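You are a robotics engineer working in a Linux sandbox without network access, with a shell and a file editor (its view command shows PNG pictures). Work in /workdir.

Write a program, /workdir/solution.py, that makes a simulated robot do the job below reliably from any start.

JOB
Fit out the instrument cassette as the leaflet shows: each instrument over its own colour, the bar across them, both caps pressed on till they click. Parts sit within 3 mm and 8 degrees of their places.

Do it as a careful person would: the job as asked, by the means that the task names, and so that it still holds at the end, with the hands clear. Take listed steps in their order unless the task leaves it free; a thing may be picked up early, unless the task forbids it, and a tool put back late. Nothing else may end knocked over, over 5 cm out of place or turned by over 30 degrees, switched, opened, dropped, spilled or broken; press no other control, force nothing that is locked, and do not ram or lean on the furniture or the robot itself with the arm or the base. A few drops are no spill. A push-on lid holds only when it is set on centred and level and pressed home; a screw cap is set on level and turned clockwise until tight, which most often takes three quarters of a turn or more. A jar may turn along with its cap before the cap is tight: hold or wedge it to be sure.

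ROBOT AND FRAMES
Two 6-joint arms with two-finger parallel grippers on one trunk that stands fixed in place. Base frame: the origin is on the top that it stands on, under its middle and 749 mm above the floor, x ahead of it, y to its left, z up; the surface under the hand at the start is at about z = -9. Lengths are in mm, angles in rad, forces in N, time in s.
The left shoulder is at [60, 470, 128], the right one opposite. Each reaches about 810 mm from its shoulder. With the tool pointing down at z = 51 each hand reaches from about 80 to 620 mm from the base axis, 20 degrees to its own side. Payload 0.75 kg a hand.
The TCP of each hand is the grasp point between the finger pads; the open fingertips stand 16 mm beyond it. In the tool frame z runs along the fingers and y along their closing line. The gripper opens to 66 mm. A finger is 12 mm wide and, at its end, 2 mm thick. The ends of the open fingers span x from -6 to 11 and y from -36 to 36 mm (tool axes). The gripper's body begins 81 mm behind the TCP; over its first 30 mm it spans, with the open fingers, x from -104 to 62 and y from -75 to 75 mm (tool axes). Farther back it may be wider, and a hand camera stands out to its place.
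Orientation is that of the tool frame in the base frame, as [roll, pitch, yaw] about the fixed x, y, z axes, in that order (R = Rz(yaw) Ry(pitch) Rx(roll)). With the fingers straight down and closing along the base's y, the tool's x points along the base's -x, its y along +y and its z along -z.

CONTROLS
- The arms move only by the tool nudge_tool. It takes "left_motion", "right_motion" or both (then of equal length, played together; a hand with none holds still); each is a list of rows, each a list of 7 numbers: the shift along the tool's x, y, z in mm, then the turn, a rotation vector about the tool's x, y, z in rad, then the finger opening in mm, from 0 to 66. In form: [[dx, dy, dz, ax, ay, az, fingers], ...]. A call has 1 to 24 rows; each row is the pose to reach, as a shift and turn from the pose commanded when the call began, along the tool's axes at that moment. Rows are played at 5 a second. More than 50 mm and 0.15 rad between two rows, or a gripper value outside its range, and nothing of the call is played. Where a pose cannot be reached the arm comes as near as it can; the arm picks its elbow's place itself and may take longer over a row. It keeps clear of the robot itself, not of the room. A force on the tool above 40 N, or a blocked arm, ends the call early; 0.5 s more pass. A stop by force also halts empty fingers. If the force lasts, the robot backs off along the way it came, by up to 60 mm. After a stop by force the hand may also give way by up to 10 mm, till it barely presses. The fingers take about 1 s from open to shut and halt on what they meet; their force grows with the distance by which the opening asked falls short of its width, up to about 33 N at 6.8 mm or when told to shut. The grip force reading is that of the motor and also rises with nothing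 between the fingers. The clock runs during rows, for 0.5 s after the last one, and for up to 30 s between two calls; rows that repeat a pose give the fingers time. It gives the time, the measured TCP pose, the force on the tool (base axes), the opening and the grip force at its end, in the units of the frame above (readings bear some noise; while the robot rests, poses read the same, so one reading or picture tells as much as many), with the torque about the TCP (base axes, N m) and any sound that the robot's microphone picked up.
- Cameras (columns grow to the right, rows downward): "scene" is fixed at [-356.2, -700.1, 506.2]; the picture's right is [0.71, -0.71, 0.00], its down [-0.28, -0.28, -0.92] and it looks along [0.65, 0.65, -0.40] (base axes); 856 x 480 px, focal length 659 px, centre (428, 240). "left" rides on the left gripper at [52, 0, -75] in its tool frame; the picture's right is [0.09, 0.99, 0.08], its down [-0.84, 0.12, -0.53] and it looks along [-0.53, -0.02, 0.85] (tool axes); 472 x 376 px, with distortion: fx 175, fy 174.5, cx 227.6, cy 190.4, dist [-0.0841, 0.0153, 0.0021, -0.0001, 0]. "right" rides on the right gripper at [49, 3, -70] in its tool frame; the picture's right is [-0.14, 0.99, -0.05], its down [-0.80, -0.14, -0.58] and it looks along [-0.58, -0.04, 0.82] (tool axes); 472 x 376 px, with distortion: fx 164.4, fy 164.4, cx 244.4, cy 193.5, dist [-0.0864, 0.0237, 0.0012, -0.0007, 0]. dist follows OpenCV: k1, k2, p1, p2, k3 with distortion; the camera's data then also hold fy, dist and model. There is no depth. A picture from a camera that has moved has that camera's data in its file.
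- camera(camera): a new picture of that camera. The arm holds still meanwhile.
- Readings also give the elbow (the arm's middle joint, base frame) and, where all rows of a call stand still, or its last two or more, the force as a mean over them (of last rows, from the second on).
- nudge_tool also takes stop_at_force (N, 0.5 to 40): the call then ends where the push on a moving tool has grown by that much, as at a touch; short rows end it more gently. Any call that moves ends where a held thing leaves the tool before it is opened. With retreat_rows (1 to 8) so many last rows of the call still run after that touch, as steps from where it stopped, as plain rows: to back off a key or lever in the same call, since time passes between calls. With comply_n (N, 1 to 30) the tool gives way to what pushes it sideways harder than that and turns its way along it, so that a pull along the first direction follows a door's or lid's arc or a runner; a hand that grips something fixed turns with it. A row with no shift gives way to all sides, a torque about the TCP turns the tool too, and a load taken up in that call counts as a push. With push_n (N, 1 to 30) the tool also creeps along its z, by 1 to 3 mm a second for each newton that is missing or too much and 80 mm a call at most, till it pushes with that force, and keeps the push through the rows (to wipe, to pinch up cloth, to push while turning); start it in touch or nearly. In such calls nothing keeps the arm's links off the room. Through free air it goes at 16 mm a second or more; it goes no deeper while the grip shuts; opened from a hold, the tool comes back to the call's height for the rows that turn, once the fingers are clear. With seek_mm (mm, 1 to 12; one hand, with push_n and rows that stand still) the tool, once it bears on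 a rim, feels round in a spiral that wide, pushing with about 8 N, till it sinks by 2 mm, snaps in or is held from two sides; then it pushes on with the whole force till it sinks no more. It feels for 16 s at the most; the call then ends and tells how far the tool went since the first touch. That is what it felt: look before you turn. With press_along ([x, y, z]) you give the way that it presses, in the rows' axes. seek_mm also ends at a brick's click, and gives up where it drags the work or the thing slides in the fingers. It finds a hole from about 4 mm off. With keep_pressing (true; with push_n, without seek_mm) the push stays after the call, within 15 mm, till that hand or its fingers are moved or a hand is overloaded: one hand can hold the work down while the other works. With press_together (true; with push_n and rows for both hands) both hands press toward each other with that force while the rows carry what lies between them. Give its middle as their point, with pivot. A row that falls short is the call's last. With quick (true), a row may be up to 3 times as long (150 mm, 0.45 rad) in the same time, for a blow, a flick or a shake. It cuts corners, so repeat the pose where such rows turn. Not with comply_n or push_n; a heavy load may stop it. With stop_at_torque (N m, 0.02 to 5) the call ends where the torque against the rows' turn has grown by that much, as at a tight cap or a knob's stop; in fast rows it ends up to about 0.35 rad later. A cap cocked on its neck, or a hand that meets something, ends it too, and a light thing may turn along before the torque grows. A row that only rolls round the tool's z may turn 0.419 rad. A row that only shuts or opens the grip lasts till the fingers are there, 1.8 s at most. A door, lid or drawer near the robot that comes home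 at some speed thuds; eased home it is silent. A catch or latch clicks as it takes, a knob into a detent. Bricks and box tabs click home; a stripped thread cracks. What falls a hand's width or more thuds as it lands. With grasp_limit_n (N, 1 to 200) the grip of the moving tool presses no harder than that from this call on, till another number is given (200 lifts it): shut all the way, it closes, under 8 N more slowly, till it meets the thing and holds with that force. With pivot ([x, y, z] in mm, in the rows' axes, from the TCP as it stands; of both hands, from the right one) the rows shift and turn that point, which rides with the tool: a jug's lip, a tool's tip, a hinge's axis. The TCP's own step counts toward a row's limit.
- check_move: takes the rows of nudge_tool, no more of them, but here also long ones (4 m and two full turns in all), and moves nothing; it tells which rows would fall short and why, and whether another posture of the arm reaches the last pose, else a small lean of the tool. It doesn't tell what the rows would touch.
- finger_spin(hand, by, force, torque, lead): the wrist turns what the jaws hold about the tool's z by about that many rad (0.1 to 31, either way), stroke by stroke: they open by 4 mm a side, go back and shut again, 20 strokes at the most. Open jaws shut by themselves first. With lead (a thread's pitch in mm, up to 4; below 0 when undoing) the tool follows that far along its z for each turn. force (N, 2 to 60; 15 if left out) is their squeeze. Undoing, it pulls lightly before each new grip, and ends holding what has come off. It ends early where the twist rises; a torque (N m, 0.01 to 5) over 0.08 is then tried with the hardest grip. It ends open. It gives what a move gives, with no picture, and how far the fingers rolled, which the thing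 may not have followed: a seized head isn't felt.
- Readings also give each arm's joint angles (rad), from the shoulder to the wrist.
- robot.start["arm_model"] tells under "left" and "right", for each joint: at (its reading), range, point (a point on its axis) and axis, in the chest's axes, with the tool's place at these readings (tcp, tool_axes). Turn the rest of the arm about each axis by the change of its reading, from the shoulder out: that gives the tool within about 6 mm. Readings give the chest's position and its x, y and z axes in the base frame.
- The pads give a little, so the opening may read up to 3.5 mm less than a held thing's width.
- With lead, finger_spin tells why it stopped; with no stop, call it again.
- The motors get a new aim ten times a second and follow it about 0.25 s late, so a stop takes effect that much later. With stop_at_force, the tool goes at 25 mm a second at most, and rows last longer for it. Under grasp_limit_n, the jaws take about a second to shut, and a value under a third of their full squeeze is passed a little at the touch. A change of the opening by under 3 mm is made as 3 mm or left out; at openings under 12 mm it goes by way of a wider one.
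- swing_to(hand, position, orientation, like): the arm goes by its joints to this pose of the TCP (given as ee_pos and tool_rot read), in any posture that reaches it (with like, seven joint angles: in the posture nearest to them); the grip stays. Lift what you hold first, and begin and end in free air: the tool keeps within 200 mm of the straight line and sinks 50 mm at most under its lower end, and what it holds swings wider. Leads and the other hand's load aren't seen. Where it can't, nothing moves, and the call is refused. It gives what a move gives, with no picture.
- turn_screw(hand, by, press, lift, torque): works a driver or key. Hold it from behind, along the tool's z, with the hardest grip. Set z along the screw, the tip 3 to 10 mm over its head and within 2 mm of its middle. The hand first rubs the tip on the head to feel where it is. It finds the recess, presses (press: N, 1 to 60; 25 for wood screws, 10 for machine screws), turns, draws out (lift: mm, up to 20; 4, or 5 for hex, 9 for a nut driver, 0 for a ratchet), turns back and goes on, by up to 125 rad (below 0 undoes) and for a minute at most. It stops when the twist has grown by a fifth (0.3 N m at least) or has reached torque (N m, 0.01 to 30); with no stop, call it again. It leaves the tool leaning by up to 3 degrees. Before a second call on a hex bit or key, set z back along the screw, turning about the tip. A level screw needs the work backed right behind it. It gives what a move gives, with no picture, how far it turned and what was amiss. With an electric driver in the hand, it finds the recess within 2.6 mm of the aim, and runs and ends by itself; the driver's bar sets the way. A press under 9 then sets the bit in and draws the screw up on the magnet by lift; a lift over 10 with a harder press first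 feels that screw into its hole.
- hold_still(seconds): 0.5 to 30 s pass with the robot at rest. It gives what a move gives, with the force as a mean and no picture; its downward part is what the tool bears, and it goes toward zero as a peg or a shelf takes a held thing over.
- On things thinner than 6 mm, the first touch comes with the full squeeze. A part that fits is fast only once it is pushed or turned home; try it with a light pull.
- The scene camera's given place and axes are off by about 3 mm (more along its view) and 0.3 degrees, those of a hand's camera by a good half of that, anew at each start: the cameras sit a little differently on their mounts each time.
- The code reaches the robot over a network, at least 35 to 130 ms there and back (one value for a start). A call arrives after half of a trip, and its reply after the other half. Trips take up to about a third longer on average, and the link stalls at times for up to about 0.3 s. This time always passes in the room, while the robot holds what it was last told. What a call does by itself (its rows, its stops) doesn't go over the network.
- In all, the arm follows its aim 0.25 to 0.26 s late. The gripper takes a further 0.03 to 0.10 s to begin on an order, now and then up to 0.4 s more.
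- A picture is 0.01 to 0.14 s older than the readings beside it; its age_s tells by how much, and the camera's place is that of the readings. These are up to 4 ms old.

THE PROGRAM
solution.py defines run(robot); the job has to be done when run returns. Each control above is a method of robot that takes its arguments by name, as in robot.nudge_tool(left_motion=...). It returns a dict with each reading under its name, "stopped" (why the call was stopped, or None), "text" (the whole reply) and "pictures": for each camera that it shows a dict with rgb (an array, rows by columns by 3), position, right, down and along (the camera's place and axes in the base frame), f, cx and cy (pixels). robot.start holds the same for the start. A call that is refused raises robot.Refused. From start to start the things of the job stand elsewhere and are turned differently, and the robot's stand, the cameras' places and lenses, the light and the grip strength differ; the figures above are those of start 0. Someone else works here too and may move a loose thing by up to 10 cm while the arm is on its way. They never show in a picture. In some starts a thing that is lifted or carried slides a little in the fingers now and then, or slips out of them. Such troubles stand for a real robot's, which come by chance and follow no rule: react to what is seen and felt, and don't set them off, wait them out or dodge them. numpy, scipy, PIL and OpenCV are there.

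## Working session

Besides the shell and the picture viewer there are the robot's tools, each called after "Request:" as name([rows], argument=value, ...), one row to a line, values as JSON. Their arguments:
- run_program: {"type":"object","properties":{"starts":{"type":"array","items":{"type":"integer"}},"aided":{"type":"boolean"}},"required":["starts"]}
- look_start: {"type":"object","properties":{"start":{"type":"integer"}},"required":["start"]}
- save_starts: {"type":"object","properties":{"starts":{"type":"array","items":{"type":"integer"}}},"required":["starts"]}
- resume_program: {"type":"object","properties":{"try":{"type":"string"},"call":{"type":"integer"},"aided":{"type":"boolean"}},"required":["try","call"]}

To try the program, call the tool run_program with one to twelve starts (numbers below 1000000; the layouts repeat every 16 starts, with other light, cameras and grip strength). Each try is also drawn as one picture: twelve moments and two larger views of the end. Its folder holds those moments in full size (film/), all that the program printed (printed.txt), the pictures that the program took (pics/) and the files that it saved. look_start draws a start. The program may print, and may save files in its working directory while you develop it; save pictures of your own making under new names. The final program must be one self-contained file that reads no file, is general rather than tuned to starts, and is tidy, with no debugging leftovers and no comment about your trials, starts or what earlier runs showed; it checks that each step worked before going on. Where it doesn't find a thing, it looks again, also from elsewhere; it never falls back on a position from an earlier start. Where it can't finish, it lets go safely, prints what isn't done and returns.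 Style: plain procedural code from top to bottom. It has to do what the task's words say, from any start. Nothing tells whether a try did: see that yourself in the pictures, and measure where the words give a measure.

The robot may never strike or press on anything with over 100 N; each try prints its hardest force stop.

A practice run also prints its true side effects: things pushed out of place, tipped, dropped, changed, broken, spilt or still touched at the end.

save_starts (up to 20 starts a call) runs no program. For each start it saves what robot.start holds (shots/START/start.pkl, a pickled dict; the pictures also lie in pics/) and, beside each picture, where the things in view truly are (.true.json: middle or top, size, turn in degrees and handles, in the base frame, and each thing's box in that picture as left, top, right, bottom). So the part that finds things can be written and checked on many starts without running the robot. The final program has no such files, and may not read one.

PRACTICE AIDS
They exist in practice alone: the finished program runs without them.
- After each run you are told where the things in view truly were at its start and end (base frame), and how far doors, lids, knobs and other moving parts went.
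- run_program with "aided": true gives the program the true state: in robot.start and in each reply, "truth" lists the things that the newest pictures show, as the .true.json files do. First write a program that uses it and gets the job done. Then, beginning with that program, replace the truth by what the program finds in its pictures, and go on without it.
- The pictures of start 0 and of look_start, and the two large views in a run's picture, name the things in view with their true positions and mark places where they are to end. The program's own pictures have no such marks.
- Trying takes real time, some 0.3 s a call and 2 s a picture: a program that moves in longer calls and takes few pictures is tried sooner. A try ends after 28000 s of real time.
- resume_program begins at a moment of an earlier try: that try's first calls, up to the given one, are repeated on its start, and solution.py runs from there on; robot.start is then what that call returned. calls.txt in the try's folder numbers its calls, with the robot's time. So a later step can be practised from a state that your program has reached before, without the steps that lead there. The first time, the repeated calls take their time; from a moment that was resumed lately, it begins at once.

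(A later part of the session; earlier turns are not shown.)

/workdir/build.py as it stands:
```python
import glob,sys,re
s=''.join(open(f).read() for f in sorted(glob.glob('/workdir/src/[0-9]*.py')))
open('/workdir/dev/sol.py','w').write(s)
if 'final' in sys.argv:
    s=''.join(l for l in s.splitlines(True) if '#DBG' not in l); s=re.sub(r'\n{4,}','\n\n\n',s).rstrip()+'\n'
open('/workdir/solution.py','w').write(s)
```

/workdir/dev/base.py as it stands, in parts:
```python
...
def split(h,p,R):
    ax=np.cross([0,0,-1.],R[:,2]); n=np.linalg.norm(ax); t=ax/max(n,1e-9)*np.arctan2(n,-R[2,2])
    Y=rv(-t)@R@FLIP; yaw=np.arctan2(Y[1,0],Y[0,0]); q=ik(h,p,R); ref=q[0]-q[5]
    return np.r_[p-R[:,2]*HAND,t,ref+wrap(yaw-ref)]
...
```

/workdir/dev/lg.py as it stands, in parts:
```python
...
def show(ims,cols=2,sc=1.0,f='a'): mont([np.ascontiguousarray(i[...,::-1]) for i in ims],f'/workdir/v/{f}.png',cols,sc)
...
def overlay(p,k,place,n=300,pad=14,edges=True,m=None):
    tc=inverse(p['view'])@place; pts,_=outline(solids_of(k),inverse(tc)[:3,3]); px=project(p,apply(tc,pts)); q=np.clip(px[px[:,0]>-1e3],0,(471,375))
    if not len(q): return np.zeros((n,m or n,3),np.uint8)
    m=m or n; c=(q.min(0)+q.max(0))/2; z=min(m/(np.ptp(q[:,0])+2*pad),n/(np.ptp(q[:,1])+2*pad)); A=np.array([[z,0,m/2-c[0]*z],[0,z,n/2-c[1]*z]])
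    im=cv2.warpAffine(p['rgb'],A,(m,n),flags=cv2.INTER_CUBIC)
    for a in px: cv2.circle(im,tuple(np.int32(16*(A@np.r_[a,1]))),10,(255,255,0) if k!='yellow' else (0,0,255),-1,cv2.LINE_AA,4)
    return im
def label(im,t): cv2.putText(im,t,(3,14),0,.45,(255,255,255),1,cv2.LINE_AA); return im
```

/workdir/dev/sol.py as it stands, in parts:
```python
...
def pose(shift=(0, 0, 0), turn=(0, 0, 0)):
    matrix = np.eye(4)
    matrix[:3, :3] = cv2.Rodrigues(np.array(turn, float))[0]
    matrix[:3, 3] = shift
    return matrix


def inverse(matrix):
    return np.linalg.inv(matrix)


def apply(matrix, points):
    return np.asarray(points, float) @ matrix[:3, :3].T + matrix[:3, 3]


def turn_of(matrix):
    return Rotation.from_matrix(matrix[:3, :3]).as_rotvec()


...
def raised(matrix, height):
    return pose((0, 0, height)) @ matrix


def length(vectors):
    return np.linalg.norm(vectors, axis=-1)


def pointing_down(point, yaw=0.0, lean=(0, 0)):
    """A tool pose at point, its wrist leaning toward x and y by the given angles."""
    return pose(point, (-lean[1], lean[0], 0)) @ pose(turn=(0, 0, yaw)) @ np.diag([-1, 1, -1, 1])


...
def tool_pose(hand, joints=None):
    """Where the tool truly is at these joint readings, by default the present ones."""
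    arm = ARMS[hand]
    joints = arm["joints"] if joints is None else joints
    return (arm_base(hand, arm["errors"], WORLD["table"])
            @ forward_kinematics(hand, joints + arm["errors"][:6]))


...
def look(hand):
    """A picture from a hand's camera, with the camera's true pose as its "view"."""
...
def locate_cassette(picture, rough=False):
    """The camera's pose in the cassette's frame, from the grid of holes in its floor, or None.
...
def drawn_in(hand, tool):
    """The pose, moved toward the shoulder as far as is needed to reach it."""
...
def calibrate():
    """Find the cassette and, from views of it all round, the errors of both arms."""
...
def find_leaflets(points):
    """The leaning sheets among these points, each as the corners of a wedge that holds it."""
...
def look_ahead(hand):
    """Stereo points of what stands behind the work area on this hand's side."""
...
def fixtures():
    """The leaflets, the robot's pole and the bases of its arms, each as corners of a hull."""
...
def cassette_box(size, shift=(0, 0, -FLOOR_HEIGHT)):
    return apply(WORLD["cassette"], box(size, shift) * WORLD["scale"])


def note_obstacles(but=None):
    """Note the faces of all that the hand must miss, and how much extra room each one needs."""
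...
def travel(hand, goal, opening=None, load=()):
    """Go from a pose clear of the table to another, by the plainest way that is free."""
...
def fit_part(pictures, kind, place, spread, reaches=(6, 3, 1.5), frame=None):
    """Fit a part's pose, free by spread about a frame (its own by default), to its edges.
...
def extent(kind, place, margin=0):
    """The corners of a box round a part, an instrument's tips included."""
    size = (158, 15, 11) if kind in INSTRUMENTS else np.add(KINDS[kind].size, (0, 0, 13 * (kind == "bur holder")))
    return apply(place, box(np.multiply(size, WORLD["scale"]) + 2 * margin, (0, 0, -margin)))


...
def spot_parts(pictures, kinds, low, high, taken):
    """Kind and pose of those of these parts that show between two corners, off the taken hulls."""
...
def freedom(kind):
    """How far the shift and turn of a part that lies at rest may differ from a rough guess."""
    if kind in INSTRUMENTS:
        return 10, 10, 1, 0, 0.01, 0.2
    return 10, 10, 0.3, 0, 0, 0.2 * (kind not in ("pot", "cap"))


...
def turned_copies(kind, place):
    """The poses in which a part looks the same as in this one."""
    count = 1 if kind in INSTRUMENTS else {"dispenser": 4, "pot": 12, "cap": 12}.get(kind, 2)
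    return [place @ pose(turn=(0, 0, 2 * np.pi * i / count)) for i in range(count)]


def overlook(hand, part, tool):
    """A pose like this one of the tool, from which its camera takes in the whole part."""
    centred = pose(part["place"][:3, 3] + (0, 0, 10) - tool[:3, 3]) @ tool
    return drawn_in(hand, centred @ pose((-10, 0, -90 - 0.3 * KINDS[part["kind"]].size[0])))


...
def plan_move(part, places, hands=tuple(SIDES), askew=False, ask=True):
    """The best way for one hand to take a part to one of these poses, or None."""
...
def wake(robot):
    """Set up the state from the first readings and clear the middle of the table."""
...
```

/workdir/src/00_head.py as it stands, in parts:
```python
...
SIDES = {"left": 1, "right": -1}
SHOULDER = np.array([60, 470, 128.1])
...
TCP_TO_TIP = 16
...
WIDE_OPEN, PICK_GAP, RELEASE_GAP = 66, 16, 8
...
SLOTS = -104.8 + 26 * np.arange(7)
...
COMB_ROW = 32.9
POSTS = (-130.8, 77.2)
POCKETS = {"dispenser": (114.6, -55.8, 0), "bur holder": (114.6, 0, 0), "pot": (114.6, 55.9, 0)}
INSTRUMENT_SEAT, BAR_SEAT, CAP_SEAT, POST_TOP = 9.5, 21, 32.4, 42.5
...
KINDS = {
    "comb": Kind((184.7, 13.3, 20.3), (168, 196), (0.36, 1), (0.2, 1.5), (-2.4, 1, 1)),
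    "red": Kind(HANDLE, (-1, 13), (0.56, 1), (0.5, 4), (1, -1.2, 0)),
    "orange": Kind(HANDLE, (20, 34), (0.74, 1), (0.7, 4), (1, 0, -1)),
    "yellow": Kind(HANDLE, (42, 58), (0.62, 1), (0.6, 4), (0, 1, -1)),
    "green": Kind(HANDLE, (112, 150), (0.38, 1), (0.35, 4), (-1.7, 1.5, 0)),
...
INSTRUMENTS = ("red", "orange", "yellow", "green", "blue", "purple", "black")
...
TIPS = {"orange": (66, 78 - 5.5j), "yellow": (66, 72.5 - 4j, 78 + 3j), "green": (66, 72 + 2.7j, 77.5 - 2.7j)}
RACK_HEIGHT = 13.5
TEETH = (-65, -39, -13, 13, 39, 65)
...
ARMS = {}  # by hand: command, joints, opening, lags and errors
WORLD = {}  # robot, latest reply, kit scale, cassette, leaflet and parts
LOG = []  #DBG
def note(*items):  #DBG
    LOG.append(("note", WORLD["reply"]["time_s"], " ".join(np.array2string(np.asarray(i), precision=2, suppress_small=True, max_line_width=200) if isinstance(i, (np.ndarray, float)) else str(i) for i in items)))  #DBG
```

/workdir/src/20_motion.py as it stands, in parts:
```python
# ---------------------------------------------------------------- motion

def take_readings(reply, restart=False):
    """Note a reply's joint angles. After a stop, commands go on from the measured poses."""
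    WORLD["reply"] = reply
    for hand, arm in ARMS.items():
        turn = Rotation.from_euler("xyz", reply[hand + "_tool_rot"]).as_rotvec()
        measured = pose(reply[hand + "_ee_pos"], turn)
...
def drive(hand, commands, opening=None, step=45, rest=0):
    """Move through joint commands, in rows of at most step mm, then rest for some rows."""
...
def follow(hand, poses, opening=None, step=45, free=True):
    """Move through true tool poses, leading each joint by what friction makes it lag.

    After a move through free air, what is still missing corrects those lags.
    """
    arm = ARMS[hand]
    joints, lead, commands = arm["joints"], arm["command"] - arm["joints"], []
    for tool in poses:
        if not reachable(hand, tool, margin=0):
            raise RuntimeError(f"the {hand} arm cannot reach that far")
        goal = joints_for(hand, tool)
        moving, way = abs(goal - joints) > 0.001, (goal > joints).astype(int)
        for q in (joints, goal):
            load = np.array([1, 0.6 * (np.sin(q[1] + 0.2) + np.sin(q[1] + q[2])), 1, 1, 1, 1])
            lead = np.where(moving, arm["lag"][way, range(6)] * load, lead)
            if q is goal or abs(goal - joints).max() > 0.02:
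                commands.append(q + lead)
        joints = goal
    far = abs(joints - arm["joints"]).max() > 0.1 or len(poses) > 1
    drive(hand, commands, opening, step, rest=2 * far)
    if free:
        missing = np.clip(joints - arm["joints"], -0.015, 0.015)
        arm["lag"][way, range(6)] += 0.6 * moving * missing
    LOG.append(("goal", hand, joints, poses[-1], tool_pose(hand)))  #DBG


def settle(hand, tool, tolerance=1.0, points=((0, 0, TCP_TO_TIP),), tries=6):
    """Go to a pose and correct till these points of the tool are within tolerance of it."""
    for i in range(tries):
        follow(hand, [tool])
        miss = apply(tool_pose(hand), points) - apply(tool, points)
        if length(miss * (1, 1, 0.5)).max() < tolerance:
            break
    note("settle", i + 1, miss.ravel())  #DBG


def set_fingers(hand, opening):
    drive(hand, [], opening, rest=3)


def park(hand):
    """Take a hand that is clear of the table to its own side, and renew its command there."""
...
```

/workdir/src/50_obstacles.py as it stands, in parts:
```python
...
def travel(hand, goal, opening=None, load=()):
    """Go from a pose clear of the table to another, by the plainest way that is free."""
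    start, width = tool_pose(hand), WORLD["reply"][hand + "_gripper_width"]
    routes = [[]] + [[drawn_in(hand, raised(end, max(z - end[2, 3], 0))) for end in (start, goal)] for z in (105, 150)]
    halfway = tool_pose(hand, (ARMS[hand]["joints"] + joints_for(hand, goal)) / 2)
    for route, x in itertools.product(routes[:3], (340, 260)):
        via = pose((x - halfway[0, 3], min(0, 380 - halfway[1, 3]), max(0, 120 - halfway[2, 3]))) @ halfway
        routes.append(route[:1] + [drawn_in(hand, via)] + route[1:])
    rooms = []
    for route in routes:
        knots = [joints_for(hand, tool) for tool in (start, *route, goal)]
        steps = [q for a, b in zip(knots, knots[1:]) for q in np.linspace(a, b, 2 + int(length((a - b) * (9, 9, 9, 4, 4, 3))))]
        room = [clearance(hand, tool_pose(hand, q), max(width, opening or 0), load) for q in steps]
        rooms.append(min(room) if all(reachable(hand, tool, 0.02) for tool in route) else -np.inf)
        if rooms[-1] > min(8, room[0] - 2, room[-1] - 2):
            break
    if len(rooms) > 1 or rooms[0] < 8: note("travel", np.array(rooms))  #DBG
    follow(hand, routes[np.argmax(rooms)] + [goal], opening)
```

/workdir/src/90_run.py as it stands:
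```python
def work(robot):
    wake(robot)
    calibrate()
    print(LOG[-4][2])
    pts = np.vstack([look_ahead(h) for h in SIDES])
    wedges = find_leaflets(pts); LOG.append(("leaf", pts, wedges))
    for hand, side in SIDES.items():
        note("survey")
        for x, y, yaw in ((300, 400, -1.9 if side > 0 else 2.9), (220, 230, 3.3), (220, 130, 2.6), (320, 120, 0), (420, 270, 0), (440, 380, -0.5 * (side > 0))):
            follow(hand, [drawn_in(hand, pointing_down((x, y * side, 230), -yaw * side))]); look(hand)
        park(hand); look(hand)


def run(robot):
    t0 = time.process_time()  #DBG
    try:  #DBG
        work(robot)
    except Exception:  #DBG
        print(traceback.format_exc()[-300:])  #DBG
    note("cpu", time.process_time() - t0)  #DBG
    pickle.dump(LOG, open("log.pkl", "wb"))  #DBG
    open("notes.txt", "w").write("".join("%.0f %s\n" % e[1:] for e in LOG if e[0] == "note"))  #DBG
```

```bash
cd /workdir && cat > src/70_handle.py <<'E'
# ---------------------------------------------------------------- handling

class Setback(RuntimeError):
    """A step went wrong in a way that a fresh attempt may put right."""


def in_cassette(shift, yaw=0.0):
    return pose(np.multiply(shift, WORLD["scale"]), (0, 0, yaw))


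def occupied(parts):
    return fixtures() + [cassette_box((296, 186, 23))] + [extent(part["kind"], part["place"], 3) for part in parts]


def survey(parts):
    """Look over the whole table with both hands and note where these parts lie."""
    pictures = []
    for hand, side in SIDES.items():
        stations = [(300, 400, -1.9 if side > 0 else 2.9), (220, 230, 3.3), (220, 130, 2.6),
                    (320, 120, 0), (420, 270, 0), (440, 380, -0.5 if side > 0 else 0)]
        for x, y, yaw in stations:
            follow(hand, [drawn_in(hand, pointing_down((x, y * side, 230), -yaw * side))], WIDE_OPEN)
            pictures.append(look(hand))
        park(hand)
        pictures.append(look(hand))
    others = [part for part in WORLD["parts"] if not any(part is p for p in parts)]
    found = spot_parts(pictures, [part["kind"] for part in parts], (10, -560), (720, 720), occupied(others))
    for part in parts:
        part["place"] = None
    for kind, place in found:
        next(part for part in parts if part["kind"] == kind and part["place"] is None)["place"] = place
    WORLD["parts"] = others + [part for part in parts if part["place"] is not None]


def track_cassette(picture):
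    """Update the cassette's pose, and that of all in it, from a picture; whether it showed."""
    view = locate_cassette(picture)
    if view is not None:
        seen = picture["view"] @ inverse(view)
        note("cassette", picture["id"], picture["votes"], picture["fit"], (inverse(WORLD["cassette"]) @ seen)[:3, 3], 1000 * turn_of(inverse(WORLD["cassette"]) @ seen))  #DBG
        WORLD["cassette"] = seen
        for part in WORLD["parts"]:
            if "seat" in part:
                part["place"] = seen @ part["seat"]
    else: note("no cassette", picture["id"])  #DBG
    return view is not None


def take_turn(hand):
    """Get the other hand out of the way."""
    if WORLD.get("working", hand) != hand:
        other = WORLD["working"]
        travel(other, pointing_down((320, 370 * SIDES[other], 210)))
        park(other)
    WORLD["working"] = hand


def look_over(part, hand, tool):
    """Measure a loose part from above; return that picture."""
    take_turn(hand)
    kind, others = part["kind"], [other for other in WORLD["parts"] if other is not part]
    above = overlook(hand, part, tool)
    travel(hand, above, WIDE_OPEN)
    picture = look(hand)
    middle = part["place"][:2, 3]
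    reach = 130 + KINDS[kind].size[0] / 2
    found = spot_parts([picture], [kind], middle - reach, middle + reach, occupied(others))
    if not found:
        part["place"] = None
        raise Setback(f"the {kind} is not where it was")
    place, support = fit_part([picture], kind, found[0][1], freedom(kind), (3, 1.5))
    place = min(turned_copies(kind, place), key=lambda copy: length(turn_of(inverse(copy) @ part["place"])))
    note("over", picture["id"], (inverse(part["place"]) @ place)[:3, 3], support)  #DBG
    LOG.append(("fit", picture["id"], kind, place, "over"))  #DBG
    part["place"] = place
    return picture


def pick_up(part, plan, overhead):
    """Grip a part as planned and lift it; return its pose in the tool's frame."""
    hand, kind, width = plan["hand"], part["kind"], plan["width"]
    approach = inverse(part["place"]) @ plan["pick"]
    hover = extent(kind, part["place"])[:, 2].max() + 14 - apply(plan["pick"], (0, 0, TCP_TO_TIP))[2]
    travel(hand, raised(plan["pick"], hover + 35))
    settle(hand, raised(plan["pick"], hover), 3, opening=width + PICK_GAP)
    picture = look(hand)
    place, support = fit_part([overhead, picture], kind, part["place"], np.add(freedom(kind), (0, 0, 1.5, 0, 0, 0)))
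    note("both", (inverse(part["place"]) @ place)[:3, 3], support)  #DBG
    place, support = fit_part([picture], kind, place, np.multiply(freedom(kind), 0.1), (3, 1.5))
    note("near", picture["id"], (inverse(part["place"]) @ place)[:3, 3], place[2, 3], support)  #DBG
    LOG.append(("fit", picture["id"], kind, place, "near"))  #DBG
    if support < 0.35:
        raise Setback(f"the {kind} has moved")
    part["place"] = place
    settle(hand, raised(place @ approach, hover - 10), 1.5)
    settle(hand, place @ approach, 0.8, tries=3)
    set_fingers(hand, 0)
    note("grip", WORLD["reply"][hand + "_gripper_width"], width, WORLD["reply"][hand + "_grasp_force"], (inverse(place @ approach) @ tool_pose(hand))[:3, 3])  #DBG
    check_grip(hand, kind, width)
    held = inverse(plan["grip"]) if plan["askew"] else inverse(tool_pose(hand)) @ place
    held[1, 3] = inverse(plan["grip"])[1, 3]
    lift = CARRY_HEIGHT - place[2, 3]
    follow(hand, [raised(tool_pose(hand), height) for height in (lift / 3, lift)], step=20, free=False)
    return held


def check_grip(hand, kind, width):
    if not -4.5 < WORLD["reply"][hand + "_gripper_width"] - width < 3:
        raise Setback(f"the {kind} is not in the fingers")


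def measure_held(picture, kind, held, spread):
    """A held part's pose in the tool's frame, measured anew."""
    tool = picture["tool"]
    tips = tool @ pose((0, 0, TCP_TO_TIP - 3))
    place, support = fit_part([picture], kind, tool @ held, spread, (3, 1.5, 1), tips)
    note("held", picture["id"], WORLD["edges"][1] * (1, 1, 1, 1000, 1000, 1000, 1), support)  #DBG
    LOG.append(("fit", picture["id"], kind, place, "held"))  #DBG
    return inverse(tool) @ place


def slack(kind):
    """How far a part may shift and turn in the fingers as they take it up."""
    long = KINDS[kind].size[0] > 100
    return np.array([1.5, 1, 0.3, 0.003, 0.01 if long else 0.003, 0.02 * (kind not in ("pot", "cap"))])


def put_in(part, plan, held, seat):
    """Carry a held part to its seat in the cassette, lower it and let go."""
    hand, kind, width = plan["hand"], part["kind"], plan["width"]
    held = measure_held(look(hand), kind, held, slack(kind))
    size = np.multiply(KINDS[kind].size, WORLD["scale"])
    load = apply(held, np.linspace((-size[0] / 2, 0, 0), (size[0] / 2, 0, 0), 12))
    entry = {"comb": 5, "bar": POST_TOP - BAR_SEAT, "cap": POST_TOP - CAP_SEAT}.get(kind, 8) * WORLD["scale"]

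    def above(height):
        return raised(WORLD["cassette"] @ seat @ inverse(held), height)

    travel(hand, above(max(CARRY_HEIGHT - seat[2, 3], entry + 18)), load=load)
    for height, tolerance in ((entry + 8, 1.5), (entry + 2, 0.4)):
        check_grip(hand, kind, width)
        picture = look(hand)
        track_cassette(picture)
        held = measure_held(picture, kind, held, slack(kind) * 0.3)
        settle(hand, above(height), tolerance, load[[0, -1]], 8)
    picture = look(hand); track_cassette(picture); measure_held(picture, kind, held, slack(kind) * 0.3)  #DBG
    for height in (entry - 3, -2):
        follow(hand, [above(height)], step=8, free=False)
        note("lower", height, (inverse(WORLD["cassette"] @ seat) @ tool_pose(hand) @ held)[:3, 3], np.array(WORLD["reply"][hand + "_force"]), WORLD["reply"].get("sound"))  #DBG
    if kind == "cap":
        for height in (-6, -10, -14, -18, -22):
            follow(hand, [above(height)], step=8, free=False)
            note("press", height, (inverse(WORLD["cassette"] @ seat) @ tool_pose(hand) @ held)[:3, 3], np.array(WORLD["reply"][hand + "_force"]), WORLD["reply"]["text"][-150:] if "click" in WORLD["reply"]["text"] else "")  #DBG
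            if "click" in WORLD["reply"]["text"]:
                break
        follow(hand, [tool_pose(hand)], free=False)
        drive(hand, [ARMS[hand]["joints"] + ARMS[hand]["lag"].mean(0)])
    set_fingers(hand, width + RELEASE_GAP)
    follow(hand, [above(height) for height in (15, 70)], step=20)
    part["place"], part["seat"] = WORLD["cassette"] @ seat, seat
    travel(hand, overlook(hand, part, above(0)), WIDE_OPEN)
    picture = look(hand)
    track_cassette(picture)
    place, support = fit_part([picture], kind, part["place"], (3, 3, 3, 0.01, 0.03, 0.05), (3, 1.5))
    LOG.append(("fit", picture["id"], kind, place, "check"))  #DBG
    note("check", picture["id"], WORLD["edges"][1] * (1, 1, 1, 1000, 1000, 1000, 1), support)  #DBG


E
python3 - <<'E'
s=open('src/20_motion.py').read()
s=s.replace("points=((0, 0, TCP_TO_TIP),), tries=6):","points=((0, 0, TCP_TO_TIP),), tries=6, opening=None):").replace("        follow(hand, [tool])\n","        follow(hand, [tool], opening)\n")
open('src/20_motion.py','w').write(s)
s=open('src/00_head.py').read().replace("RACK_HEIGHT = 13.5","RACK_HEIGHT, CARRY_HEIGHT = 13.5, 62"); open('src/00_head.py','w').write(s)
s=open('src/90_run.py').read()
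s='''def work(robot):
    wake(robot)
    calibrate()
    WORLD["leaflets"] = find_leaflets(np.vstack([look_ahead(hand) for hand in SIDES]))
    steps = [("comb", in_cassette((SLOTS[3], y, 0))) for y in (COMB_ROW, -COMB_ROW)]
    steps += [(kind, in_cassette((x, 0, INSTRUMENT_SEAT), np.pi / 2)) for kind, x in zip(INSTRUMENTS, SLOTS)]
    steps += [(kind, in_cassette(pocket)) for kind, pocket in POCKETS.items()]
    steps += [("bar", in_cassette((SLOTS[3], 0, BAR_SEAT)))]
    steps += [("cap", in_cassette((x, 0, CAP_SEAT))) for x in POSTS]
    WORLD["parts"] = []
    survey([{"kind": kind} for kind, _ in steps])
    tops = [np.subtract(corner[:2], (80, 60)) for wedge in WORLD["leaflets"] for corner in wedge[2::4]]
    WORLD["indoors"] = np.array([part["place"][:2, 3] for part in WORLD["parts"]] + [SHOULDER[:2] + 50] + tops)
    for kind, seat in steps:
        note("====", kind)  #DBG
        plans = []
        for part in WORLD["parts"]:
            if part["kind"] == kind and "seat" not in part:
                note_obstacles(part)
                plans.append((plan_move(part, [WORLD["cassette"] @ seat]), part))
        plan, part = min([p for p in plans if p[0]], key=lambda p: p[0]["cost"])
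        note_obstacles(part)
        picture = look_over(part, plan["hand"], plan["pick"])
        plan = plan_move(part, [WORLD["cassette"] @ seat], [plan["hand"]])
        note("plan", plan["hand"], plan["cost"], plan["grip"][:3, 3], plan["grip"][:3, 2], plan["grip"][:3, 0])  #DBG
        seat = inverse(WORLD["cassette"]) @ plan["target"]
        put_in(part, plan, pick_up(part, plan, picture), seat)
    take_turn("right")


'''+s[s.index('def run('):]
open('src/90_run.py','w').write(s)
E
python3 build.py; python3 -c "import solution"
```

```text
(no output)
```

Request:
run_program(starts=[0], aided=true)

```text
start 0: the program ran to its end; ended at 204 s after 143 calls; force stops 0; side effects: none; picture: runs/013_start0/film.png
truly, at the start (base frame, mm): instrument comb middle [418.0, -399.0, 1.0], turned 33.0 degrees; instrument comb middle [184.0, -121.0, 1.0], turned -99.0 degrees; red mirror middle [300.0, 365.0, 10.0], turned -86.0 degrees; orange probe middle [295.0, 444.0, 10.0], turned -86.0 degrees; yellow explorer middle [313.0, 203.0, 10.0], turned 94.0 degrees; green scaler middle [298.0, 404.0, 10.0], turned -86.0 degrees; blue plugger middle [303.0, 324.0, 10.0], turned -86.0 degrees; purple burnisher middle [309.0, 243.0, 10.0], turned 94.0 degrees; black excavator middle [307.0, 283.0, 10.0], turned -86.0 degrees; dappen pot middle [387.0, -271.0, 8.0], turned 80.0 degrees; bur holder middle [343.0, -212.0, 12.0], turned -45.0 degrees; pellet dispenser middle [420.0, -224.0, 8.0], turned -36.0 degrees; hold-down bar middle [258.0, -298.0, -3.0], turned -6.0 degrees; bar cap middle [559.0, 464.0, -1.0], turned -169.0 degrees; bar cap middle [464.0, 255.0, -1.0], turned 51.0 degrees; instrument cassette middle [374.0, 22.0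, 15.0], turned -91.0 degrees
truly, at the end (base frame, mm): instrument comb middle [405.0, -418.0, -2.0], turned 46.0 degrees; instrument comb middle [407.0, 47.0, 5.0], turned -91.0 degrees; red mirror middle [300.0, 365.0, 10.0], turned -86.0 degrees; orange probe middle [295.0, 444.0, 10.0], turned -86.0 degrees; yellow explorer middle [313.0, 203.0, 10.0], turned 94.0 degrees; green scaler middle [298.0, 404.0, 10.0], turned -86.0 degrees; blue plugger middle [303.0, 324.0, 10.0], turned -86.0 degrees; purple burnisher middle [309.0, 243.0, 10.0], turned 94.0 degrees; black excavator middle [307.0, 283.0, 10.0], turned -86.0 degrees; dappen pot middle [387.0, -271.0, 8.0], turned 80.0 degrees; bur holder middle [343.0, -212.0, 12.0], turned -45.0 degrees; pellet dispenser middle [420.0, -224.0, 8.0], turned -36.0 degrees; hold-down bar middle [258.0, -298.0, -3.0], turned -6.0 degrees; bar cap middle [559.0, 464.0, -1.0], turned -169.0 degrees; bar cap middle [464.0, 255.0, -1.0], turned 51.0 degrees; model molar middle [366.0, -529.0, 20.0], turned -96.0 degrees
far)
    ~~~~~^^^^^^^^^^^^^^^^^^^^^^^^^^^^^^^^^^^^^^^^^^^^^
  File "solution.py", line 233, in drive
    raise RuntimeError(f"the {hand} arm stopped: {stop}")
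RuntimeError: the right arm stopped: stopped in row 5 (right hand): the held thing left the tool; the commanded pose is now the measured one
```

```bash
cd /workdir; sed -n '/====/,$p' runs/013_start0/notes.txt | cut -c1-170; cat > dev/fits.py <<'E'
from lg import *
# usage: fits.py run start size cols filter...   (filter: kind, stage or picture id)
L,P=load(int(sys.argv[1]),sys.argv[2]); n,cols=int(sys.argv[3]),int(sys.argv[4]); F=sys.argv[5:]; P={p['id']:p for p in P}; ims=[]
for e in L:
    if e[0]=='fit' and (not F or any(all(t in (e[2].split()[0],e[4],str(e[1])) for t in f.split('+')) for f in F)):
        p=P[e[1]]; p=dict(p,rgb=np.clip(p['rgb']*(140/np.median(p['rgb'][:220])),0,255).astype(np.uint8))
        ims.append(label(overlay(p,e[2],e[3],n,pad=25),'%d %s %s'%(e[1],e[2],e[4])))
show(ims,cols)
E
cd dev; rm -f ../v/a.png; python3 fits.py 13 0 330 5
```

```text
145 ==== comb
154 spot comb 0.99@184,-121
154 over 36 [-0.35 -0.47 -0.23] 0.99
154 plan left 0.6 [38.84  0.   25.  ] [ 0.  0. -1.] [ 1. -0.  0.]
157 settle 1 [ 0.28  0.15 -2.02]
157 both [0.54 0.09 0.96] 0.97
157 near 37 [0.69 0.09 0.96] 0.61 0.97
158 settle 1 [ 0.3   0.45 -0.77]
159 settle 2 [0.4  0.36 0.35]
161 grip 11.9 13.25 33.2 [-0.28 -0.92 -0.76]
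164 held 38 [-0.33 -0.01  0.25  7.08 -3.53 -6.3  -0.1 ] 0.95
166 cassette 39 (array([0, 0]), array([-32.,  -2.]), 200) [np.int64(158)] [-0.23  0.11  0.17] [-0.98  0.36  0.48]
166 held 39 [-0.1   0.01 -0.06  0.27  0.43  1.72 -0.06] 0.91
170 settle 3 [-0.02 -1.19  0.67 -0.25 -1.18 -0.36]
170 cassette 40 (array([0, 0]), array([-28.,   1.]), 197) [np.int64(152)] [ 0.12 -0.15 -0.32] [ 0.47 -0.19 -0.72]
170 held 40 [ 0.24 -0.01  0.03  0.88  1.83 -1.75  0.06] 0.89
176 settle 8 [-0.54  0.35  0.11 -0.13  0.34  0.2 ]
176 cassette 41 (array([0, 0]), array([-28.,   1.]), 199) [np.int64(151)] [0.18 0.32 0.26] [0.21 0.31 0.47]
176 held 41 [ 0.05 -0.03 -0.07  1.38  5.43 -0.19  0.01] 0.92
177 lower 1.98 [0.25 0.96 0.91] [-3.9  5.8  2.1] None
178 lower -2 [-0.22  0.58 -0.6 ] [ 3.6 -2.3  7.7] None
183 cassette 42 (array([0, 0]), array([-52.,  13.]), 451) [np.int64(401)] [-0.33 -0.46 -0.16] [ 0.9   0.36 -0.16]
183 check 42 [ -0.42  -0.01  -1.97 -23.59  12.14  -2.41   0.22] 0.96
183 ==== comb
191 spot comb 1.00@418,-398
191 over 43 [ 0.15 -0.01 -0.09] 0.99
191 plan right 0.23 [-38.84   0.    25.  ] [ 0.  0. -1.] [-1.  0.  0.]
194 settle 1 [ 1.15 -0.21 -0.24]
194 both [ 0.25  0.13 -0.01] 0.99
194 near 44 [ 0.32  0.2  -0.01] -0.33 0.98
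195 settle 1 [0.58 0.11 0.19]
198 settle 3 [ 0.63 -0.99  0.24]
199 grip 12.6 13.25 32.9 [-0.58 -1.89 -0.23]
202 held 45 [ -0.08  -0.24  -0.08  -0.5    1.66 -10.04  -0.01] 0.98
202 travel [-11.05  -1.66  15.  ]
204 cpu 12.11
```

View /workdir/v/a.png

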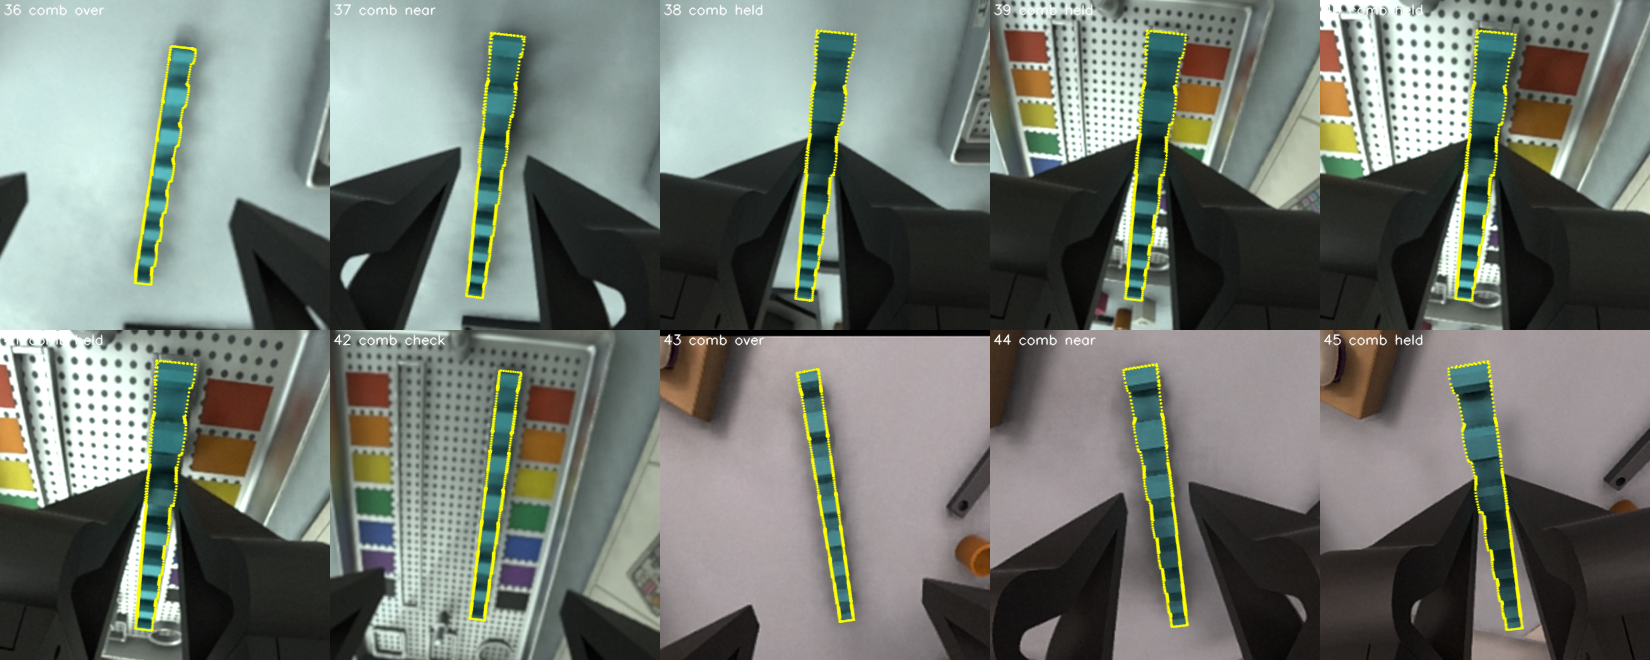

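```bash
cd /workdir/dev; cat > d2.py <<'E'
from lg import *
L,P=load(13); M=[e for e in L if e[0]=='move']
print(M[-1][4]['text']); print([k for k in M[-1][4] if 'left' not in k and 'right' not in k])
print([ (t['name'],t['centre'],t['size'],t['tilt']) for t in P[-1]['truth'] if 'comb' in t['name'] or 'model' in t['name']])
E
python3 d2.py; tail -4 ../runs/013_start0/calls.txt | cut -c1-200; ls ../runs/013_start0/film
```

```text
time_s: 203.5
left_ee_pos: [316.8, 366.2, 204.9]
left_tool_rot: [-3.069, -0.033, -3.075]
left_force: [-2.1, 1.7, -2.9]
left_moment: [-0.19, -0.28, 0.01]
left_gripper_width: 65.3
left_grasp_force: 0.1
left_joint angles: [0.326, -0.267, 0.0, 1.936, 0.08, 1.477, 0.384]
left_elbow: [39.0, 476.9, 433.2]
right_ee_pos: [393.1, -408.9, 144.3]
right_tool_rot: [3.112, 0.002, -2.547]
right_force: [8.3, 2.0, 3.9]
right_moment: [-0.13, 0.31, 0.01]
right_gripper_width: 0.0
right_grasp_force: 26.1
right_joint angles: [0.166, -0.021, 0.0, 1.88, 0.028, 1.295, -0.438]
right_elbow: [112.9, -461.0, 428.9]
right joints allow a turn about the tool's z of: [3.491, -2.618]
chest position: [-0.0, -0.1, 128.2]
chest axes: [[1.0, 0.0, 0.0], [0.0, 1.0, 0.0], [0.0, 0.0, 1.0]]
stopped in row 5 (right hand): the held thing left the tool; the commanded pose is now the measured one
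['stopped', 'text', 'time_s', 'chest position', 'chest axes', 'truth']
[('instrument comb', [418.0, -401.0, 63.0], [184.0, 13.0, 20.0], 0), ('instrument comb', [407.0, 47.0, 5.0], [184.0, 13.0, 20.0], 0), ('model molar', [366.0, -529.0, 20.0], [31.0, 29.0, 46.0], 0)]
140 199.1 s nudge_tool
141 201.5 s nudge_tool
142 201.5 s camera
143 203.5 s nudge_tool
00_0s.png
01_11s.png
02_33s.png
03_47s.png
04_62s.png
05_83s.png
06_96s.png
07_118s.png
08_138s.png
09_158s.png
10_187s.png
11_204s.png
```

View /workdir/runs/013_start0/film.png

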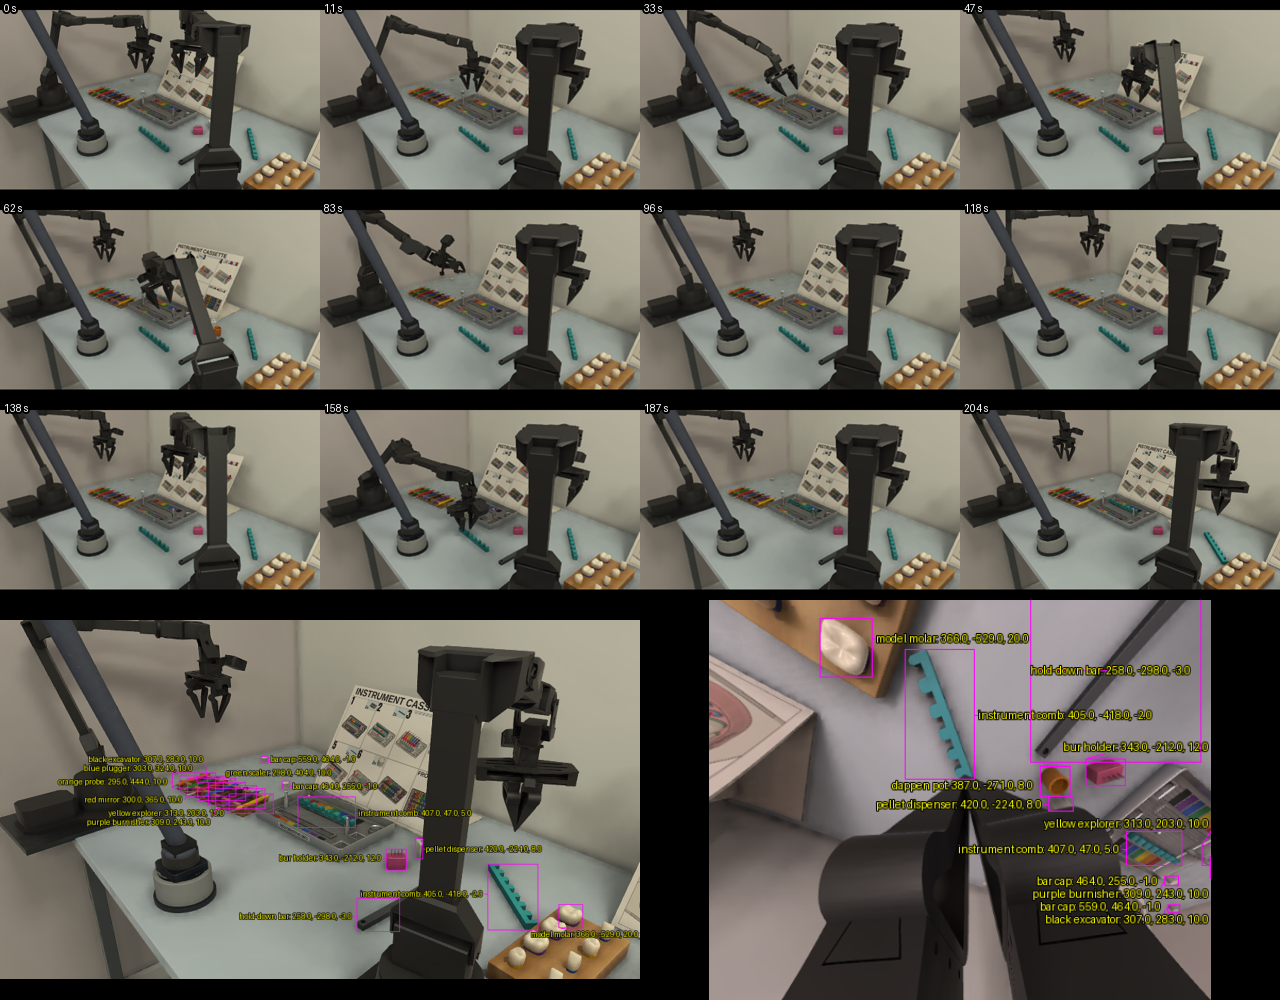

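```bash
cd /workdir/dev; cat > d3.py <<'E'
from lg import *
np.set_printoptions(precision=1)
L,P=load(int(sys.argv[1]),sys.argv[2]); t0,t1=map(float,sys.argv[3:5]); prev=None
for e in L:
    if e[0]=='move': m=e; d=(e[2]-prev[2],e[3]-prev[3]) if prev else None; prev=e
    if e[0]=='goal' and t0<m[4]['time_s']<t1: print('%.1f'%m[4]['time_s'],'dcmd',1e3*d[0],'dq',1e3*d[1],'err',1e3*(m[3]-e[2]))
E
python3 d3.py 13 0 166.5 179; python3 d3.py 13 0 194 199
```

```text
167.8 dcmd [   0.8   88.9   81.    -5.9 -123.2    0.2] dq [   2.5   44.    78.     0.2 -112.1    2.7] err [ 1.1  2.8 -0.6  2.8  5.8  2.5]
168.7 dcmd [ -6.  -45.4   0.6  -1.7  -3.5  -9.6] dq [-0.2 -1.4  2.5 -7.4 -3.4 -4.5] err [ 1.   1.4  2.  -4.7  2.4 -1.9]
169.5 dcmd [ -1.   -0.8 -13.9   5.7  -1.4   8.9] dq [-0.5 -0.7 -2.9 -1.  -4.8  3. ] err [ 0.5  0.6 -0.9 -5.6 -2.4  1. ]
170.4 dcmd [ -0.2  51.   24.    2.9 -17.7   1.5] dq [ -3.5   2.8   9.5   9.5 -15.3  -0.8] err [-2.4 -3.1 -1.7  4.4  1.5 -1.9]
171.1 dcmd [ 5.9  1.9  1.  -6.3 -0.9  1.1] dq [ 2.7 -1.3  8.2 -5.4 -7.6  5.1] err [ 0.3 -4.3  6.5 -1.  -6.1  3.2]
171.9 dcmd [ -0.3   2.7 -14.2   1.    3.9  -8.2] dq [ 0.5  6.5 -6.7 -1.1  7.7 -4.5] err [ 0.8  2.1 -0.2 -2.1  1.6 -1.2]
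172.7 dcmd [ -0.8 -49.4   0.2   2.7  -0.2   6.2] dq [ 0.6 -6.4 -1.  -0.  -3.2  0.5] err [ 1.4 -4.3 -1.3 -2.1 -1.6 -0.7]
173.4 dcmd [-3.4 48.1 10.   1.3 -0.7  0.7] dq [-0.6  3.2  1.2  0.5 -1.6  8.4] err [ 0.7 -1.1 -0.  -1.6 -3.2  7.7]
174.2 dcmd [-0.7  0.7  0.   1.   1.9 -6.2] dq [ -0.7   2.8   0.7   6.4   1.1 -11.9] err [ 0.   1.7  0.7  4.8 -2.1 -4.2]
174.9 dcmd [ -0.  -46.1  -0.7  -5.3   1.3   6. ] dq [ 0.8 -1.2 -1.4 -5.9  4.2  7.7] err [ 0.9  0.4 -0.7 -1.1  2.   3.5]
175.7 dcmd [-0.9 -0.4  0.7  2.4 -1.5 -3.4] dq [-0.3 -0.7  0.6  0.   0.1 -0.3] err [ 0.6 -0.3 -0.1 -1.1  2.1  3.2]
177.2 dcmd [ -0.6  52.7   3.6   1.1 -12.   -2.5] dq [ -1.3   8.3   5.6   1.  -12.6  -1.8] err [-0.7  0.9  1.8 -0.5  0.2  2. ]
177.9 dcmd [ 0.6  5.1  4.7  0.4 -9.8 -0. ] dq [-0.5  1.3  3.3  0.8 -8.2 -1.3] err [-1.1 -3.   0.4  0.3  1.9  0.7]
194.1 dcmd [  -1.3   91.7   58.7    0.5 -120.7   -2.9] dq [  -3.6   63.3   62.5    0.7 -127.4  -10.1] err [-1.2  0.8 -0.1  0.2 -5.4 -5.3]
195.1 dcmd [ 10.9  21.5  11.9  -0.1 -30.5  10.6] dq [  2.5  20.5  11.9  -0.4 -30.7   4. ] err [ 0.2 -0.5 -0.  -0.2 -2.4 -2.2]
196.1 dcmd [ -0.1  34.5  17.1   0.4 -49.9   1.2] dq [ -0.5  31.4  17.1   2.3 -50.3  -2.2] err [-0.5 -3.4 -0.   2.  -1.3 -4.3]
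196.8 dcmd [ 0.5  1.3  0.  -6.2 10.9  2.6] dq [ 3.1  3.1  1.1 -6.1  3.3 11.2] err [ 2.6 -0.3  1.1 -4.2  2.   6.9]
197.6 dcmd [ -9.3   0.3 -14.2   5.  -10.1 -10.4] dq [-5.2  1.4 -3.8  2.8  0.2 -9.1] err [-2.6  1.1 -2.7 -1.4  2.2 -2.1]
```

```bash
cd /workdir && python3 - <<'E'
s=open('src/20_motion.py').read()
s=s.replace('''# ---------------------------------------------------------------- motion

''','''# ---------------------------------------------------------------- motion

class Setback(Exception):
    """A step went wrong in a way that a fresh attempt may put right."""


''').replace('raise RuntimeError','raise Setback').replace("+= 0.6 * moving","+= 0.35 * moving")
open('src/20_motion.py','w').write(s)
s=open('src/70_handle.py').read()
s=s.replace('''class Setback(RuntimeError):
    """A step went wrong in a way that a fresh attempt may put right."""


''','')
open('src/70_handle.py','w').write(s)
s=open('src/50_obstacles.py').read()
a=s.index('    routes = [[]] +'); b=s.index('    rooms = []')
s=s[:a]+'''    routes = []
    for height in (0, 110, 160):
        ends = [drawn_in(hand, raised(end, max(height - end[2, 3], 0))) for end in (start, goal)]
        middle = (ends[0][:3, 3] + ends[1][:3, 3]) / 2
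        detours = [[drawn_in(hand, pose((x, min(middle[1], 380), middle[2]) - end[:3, 3]) @ end) for end in ends] for x in (330, 250)]
        routes += [ends[:1] + detour + ends[1:] if height else detour for detour in [[]] + detours]
'''+s[b:]
open('src/50_obstacles.py','w').write(s)
s=open('src/90_run.py').read()
a=s.index('    for kind, seat in steps:'); b=s.index('def run(')
s=s[:a]+'''    for kind, seat in steps:
        for attempt in range(3):
            note("====", kind)  #DBG
            plans = []
            for part in WORLD["parts"]:
                if part["kind"] == kind and "seat" not in part:
                    note_obstacles(part)
                    plans.append((plan_move(part, [WORLD["cassette"] @ seat]), part))
            plans = [p for p in plans if p[0]]
            if not plans:
                print("skip", kind); break
            plan, part = min(plans, key=lambda p: p[0]["cost"]); hand = plan["hand"]
            note_obstacles(part)
            try:
                picture = look_over(part, plan["hand"], plan["pick"])
                plan = plan_move(part, [WORLD["cassette"] @ seat], [plan["hand"]])
                note("plan", plan["hand"], plan["cost"], plan["grip"][:3, 3], plan["grip"][:3, 2], plan["grip"][:3, 0])  #DBG
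                seat = inverse(WORLD["cassette"]) @ plan["target"]
                put_in(part, plan, pick_up(part, plan, picture), seat)
                break
            except Setback as trouble:
                print(round(WORLD["reply"]["time_s"]), kind, str(trouble)[:90]); note("SETBACK", trouble)
                set_fingers(hand, 40)
                follow(hand, [drawn_in(hand, raised(tool_pose(hand), 150 - tool_pose(hand)[2, 3]))], WIDE_OPEN); look(hand)
                park(hand)
                survey([p for p in WORLD["parts"] if "seat" not in p])
    take_turn("right")


'''+s[b:]
open('src/90_run.py','w').write(s)
E
python3 build.py; python3 -c "import solution"
```

```text
(no output)
```

Request:
run_program(starts=[3,6], aided=true)

```text
start 3: the program ran to its end; ended at 872 s after 764 calls; force stops 3, the hardest at 50 N; side effects: none; picture: runs/014_start3/film.png
truly, at the start (base frame, mm): instrument comb middle [351.0, -366.0, 9.0], turned -177.0 degrees; instrument comb middle [175.0, -315.0, 9.0], turned 2.0 degrees; red mirror middle [318.0, 378.0, 17.0], turned -112.0 degrees; orange probe middle [350.0, 540.0, 18.0], turned -109.0 degrees; yellow explorer middle [270.0, 309.0, 18.0], turned 71.0 degrees; green scaler middle [309.0, 424.0, 18.0], turned -109.0 degrees; blue plugger middle [336.0, 502.0, 18.0], turned -109.0 degrees; purple burnisher middle [322.0, 464.0, 18.0], turned -109.0 degrees; black excavator middle [282.0, 347.0, 18.0], turned -109.0 degrees; dappen pot middle [176.0, -133.0, 15.0], turned 163.0 degrees; bur holder middle [165.0, -204.0, 19.0], turned 17.0 degrees; pellet dispenser middle [393.0, -183.0, 15.0], turned 41.0 degrees; hold-down bar middle [390.0, -278.0, 4.0], turned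 -11.0 degrees; bar cap middle [497.0, 35.0, 6.0], turned -37.0 degrees; bar cap middle [225.0, 218.0, 6.0], turned -88.0 degrees; instrument cassette middle [358.0, 60.0, 22.0], turned -92.0 degrees
truly, at the end (base frame, mm): instrument comb middle [393.0, 84.0, 13.0], turned -92.0 degrees; instrument comb middle [327.0, 86.0, 13.0], turned -92.0 degrees; red mirror middle [324.0, 391.0, 17.0], turned -109.0 degrees; orange probe middle [364.0, 137.0, 18.0], turned -93.0 degrees; yellow explorer middle [364.0, 111.0, 18.0], turned -92.0 degrees; green scaler middle [361.0, 85.0, 18.0], turned -92.0 degrees; blue plugger middle [359.0, 59.0, 18.0], turned -92.0 degrees; purple burnisher middle [359.0, 33.0, 18.0], turned -92.0 degrees; black excavator middle [358.0, 6.0, 18.0], turned -92.0 degrees; dappen pot middle [412.0, -59.0, 19.0], turned -172.0 degrees; bur holder middle [355.0, -58.0, 23.0], turned -92.0 degrees; pellet dispenser middle [300.0, -55.0, 19.0], turned 89.0 degrees; hold-down bar middle [360.0, 72.0, 39.0], turned -92.0 degrees; bar cap middle [358.0, -17.0, 65.0], turned -93.0 degrees; bar cap middle [364.0, 191.0, 45.0], turned 88.0 degrees; instrument rest middle [316.0, 437.0, 11.0], turned -110.0 degrees
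242 red the left arm stopped: stopped in row 1 (left hand): the force on the tool passed its limit
312 red the left arm stopped: stopped in row 1 (left hand): the force on the tool passed its limit
382 red the left arm stopped: stopped in row 2 (left hand): the force on the tool passed its limit

start 6: the program ran to its end; ended at 856 s after 757 calls; force stops 1, the hardest at 42 N; side effects: none; picture: runs/014_start6/film.png
truly, at the start (base frame, mm): instrument comb middle [507.0, -302.0, 9.0], turned 148.0 degrees; instrument comb middle [188.0, -258.0, 9.0], turned -28.0 degrees; red mirror middle [356.0, 332.0, 17.0], turned -98.0 degrees; orange probe middle [372.0, 449.0, 17.0], turned -98.0 degrees; yellow explorer middle [344.0, 255.0, 17.0], turned 82.0 degrees; green scaler middle [367.0, 409.0, 17.0], turned 82.0 degrees; blue plugger middle [377.0, 487.0, 17.0], turned -98.0 degrees; purple burnisher middle [361.0, 371.0, 17.0], turned -98.0 degrees; black excavator middle [350.0, 294.0, 17.0], turned -98.0 degrees; dappen pot middle [140.0, -66.0, 15.0], turned 102.0 degrees; bur holder middle [158.0, 10.0, 18.0], turned -82.0 degrees; pellet dispenser middle [403.0, -168.0, 15.0], turned -82.0 degrees; hold-down bar middle [390.0, -217.0, 5.0], turned 13.0 degrees; bar cap middle [488.0, 446.0, 6.0], turned 149.0 degrees; bar cap middle [455.0, 262.0, 6.0], turned 103.0 degrees; instrument cassette middle [348.0, 72.0, 21.0], turned -92.0 degrees
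truly, at the end (base frame, mm): instrument comb middle [320.0, 71.0, 16.0], turned -92.0 degrees; instrument comb middle [384.0, 95.0, 12.0], turned -92.0 degrees; red mirror middle [354.0, 172.0, 16.0], turned -93.0 degrees; orange probe middle [356.0, 145.0, 18.0], turned -92.0 degrees; yellow explorer middle [353.0, 121.0, 18.0], turned -92.0 degrees; green scaler middle [353.0, 96.0, 19.0], turned -92.0 degrees; blue plugger middle [354.0, 71.0, 19.0], turned -91.0 degrees; purple burnisher middle [352.0, 45.0, 20.0], turned -92.0 degrees; black excavator middle [352.0, 20.0, 20.0], turned -92.0 degrees; dappen pot middle [402.0, -42.0, 18.0], turned -118.0 degrees; bur holder middle [349.0, -40.0, 22.0], turned 88.0 degrees; pellet dispenser middle [295.0, -38.0, 18.0], turned -2.0 degrees; hold-down bar middle [361.0, 56.0, 42.0], turned 77.0 degrees; bar cap middle [351.0, -3.0, 63.0], turned 0.0 degrees; bar cap middle [355.0, 197.0, 43.0], turned 89.0 degrees; model molar middle [309.0, -466.0, 27.0], turned -92.0 degrees
493 dispenser the dispenser is not where it was
795 cap the left arm stopped: stopped in row 5 (left hand): the force on the tool passed its limit
skip cap
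```

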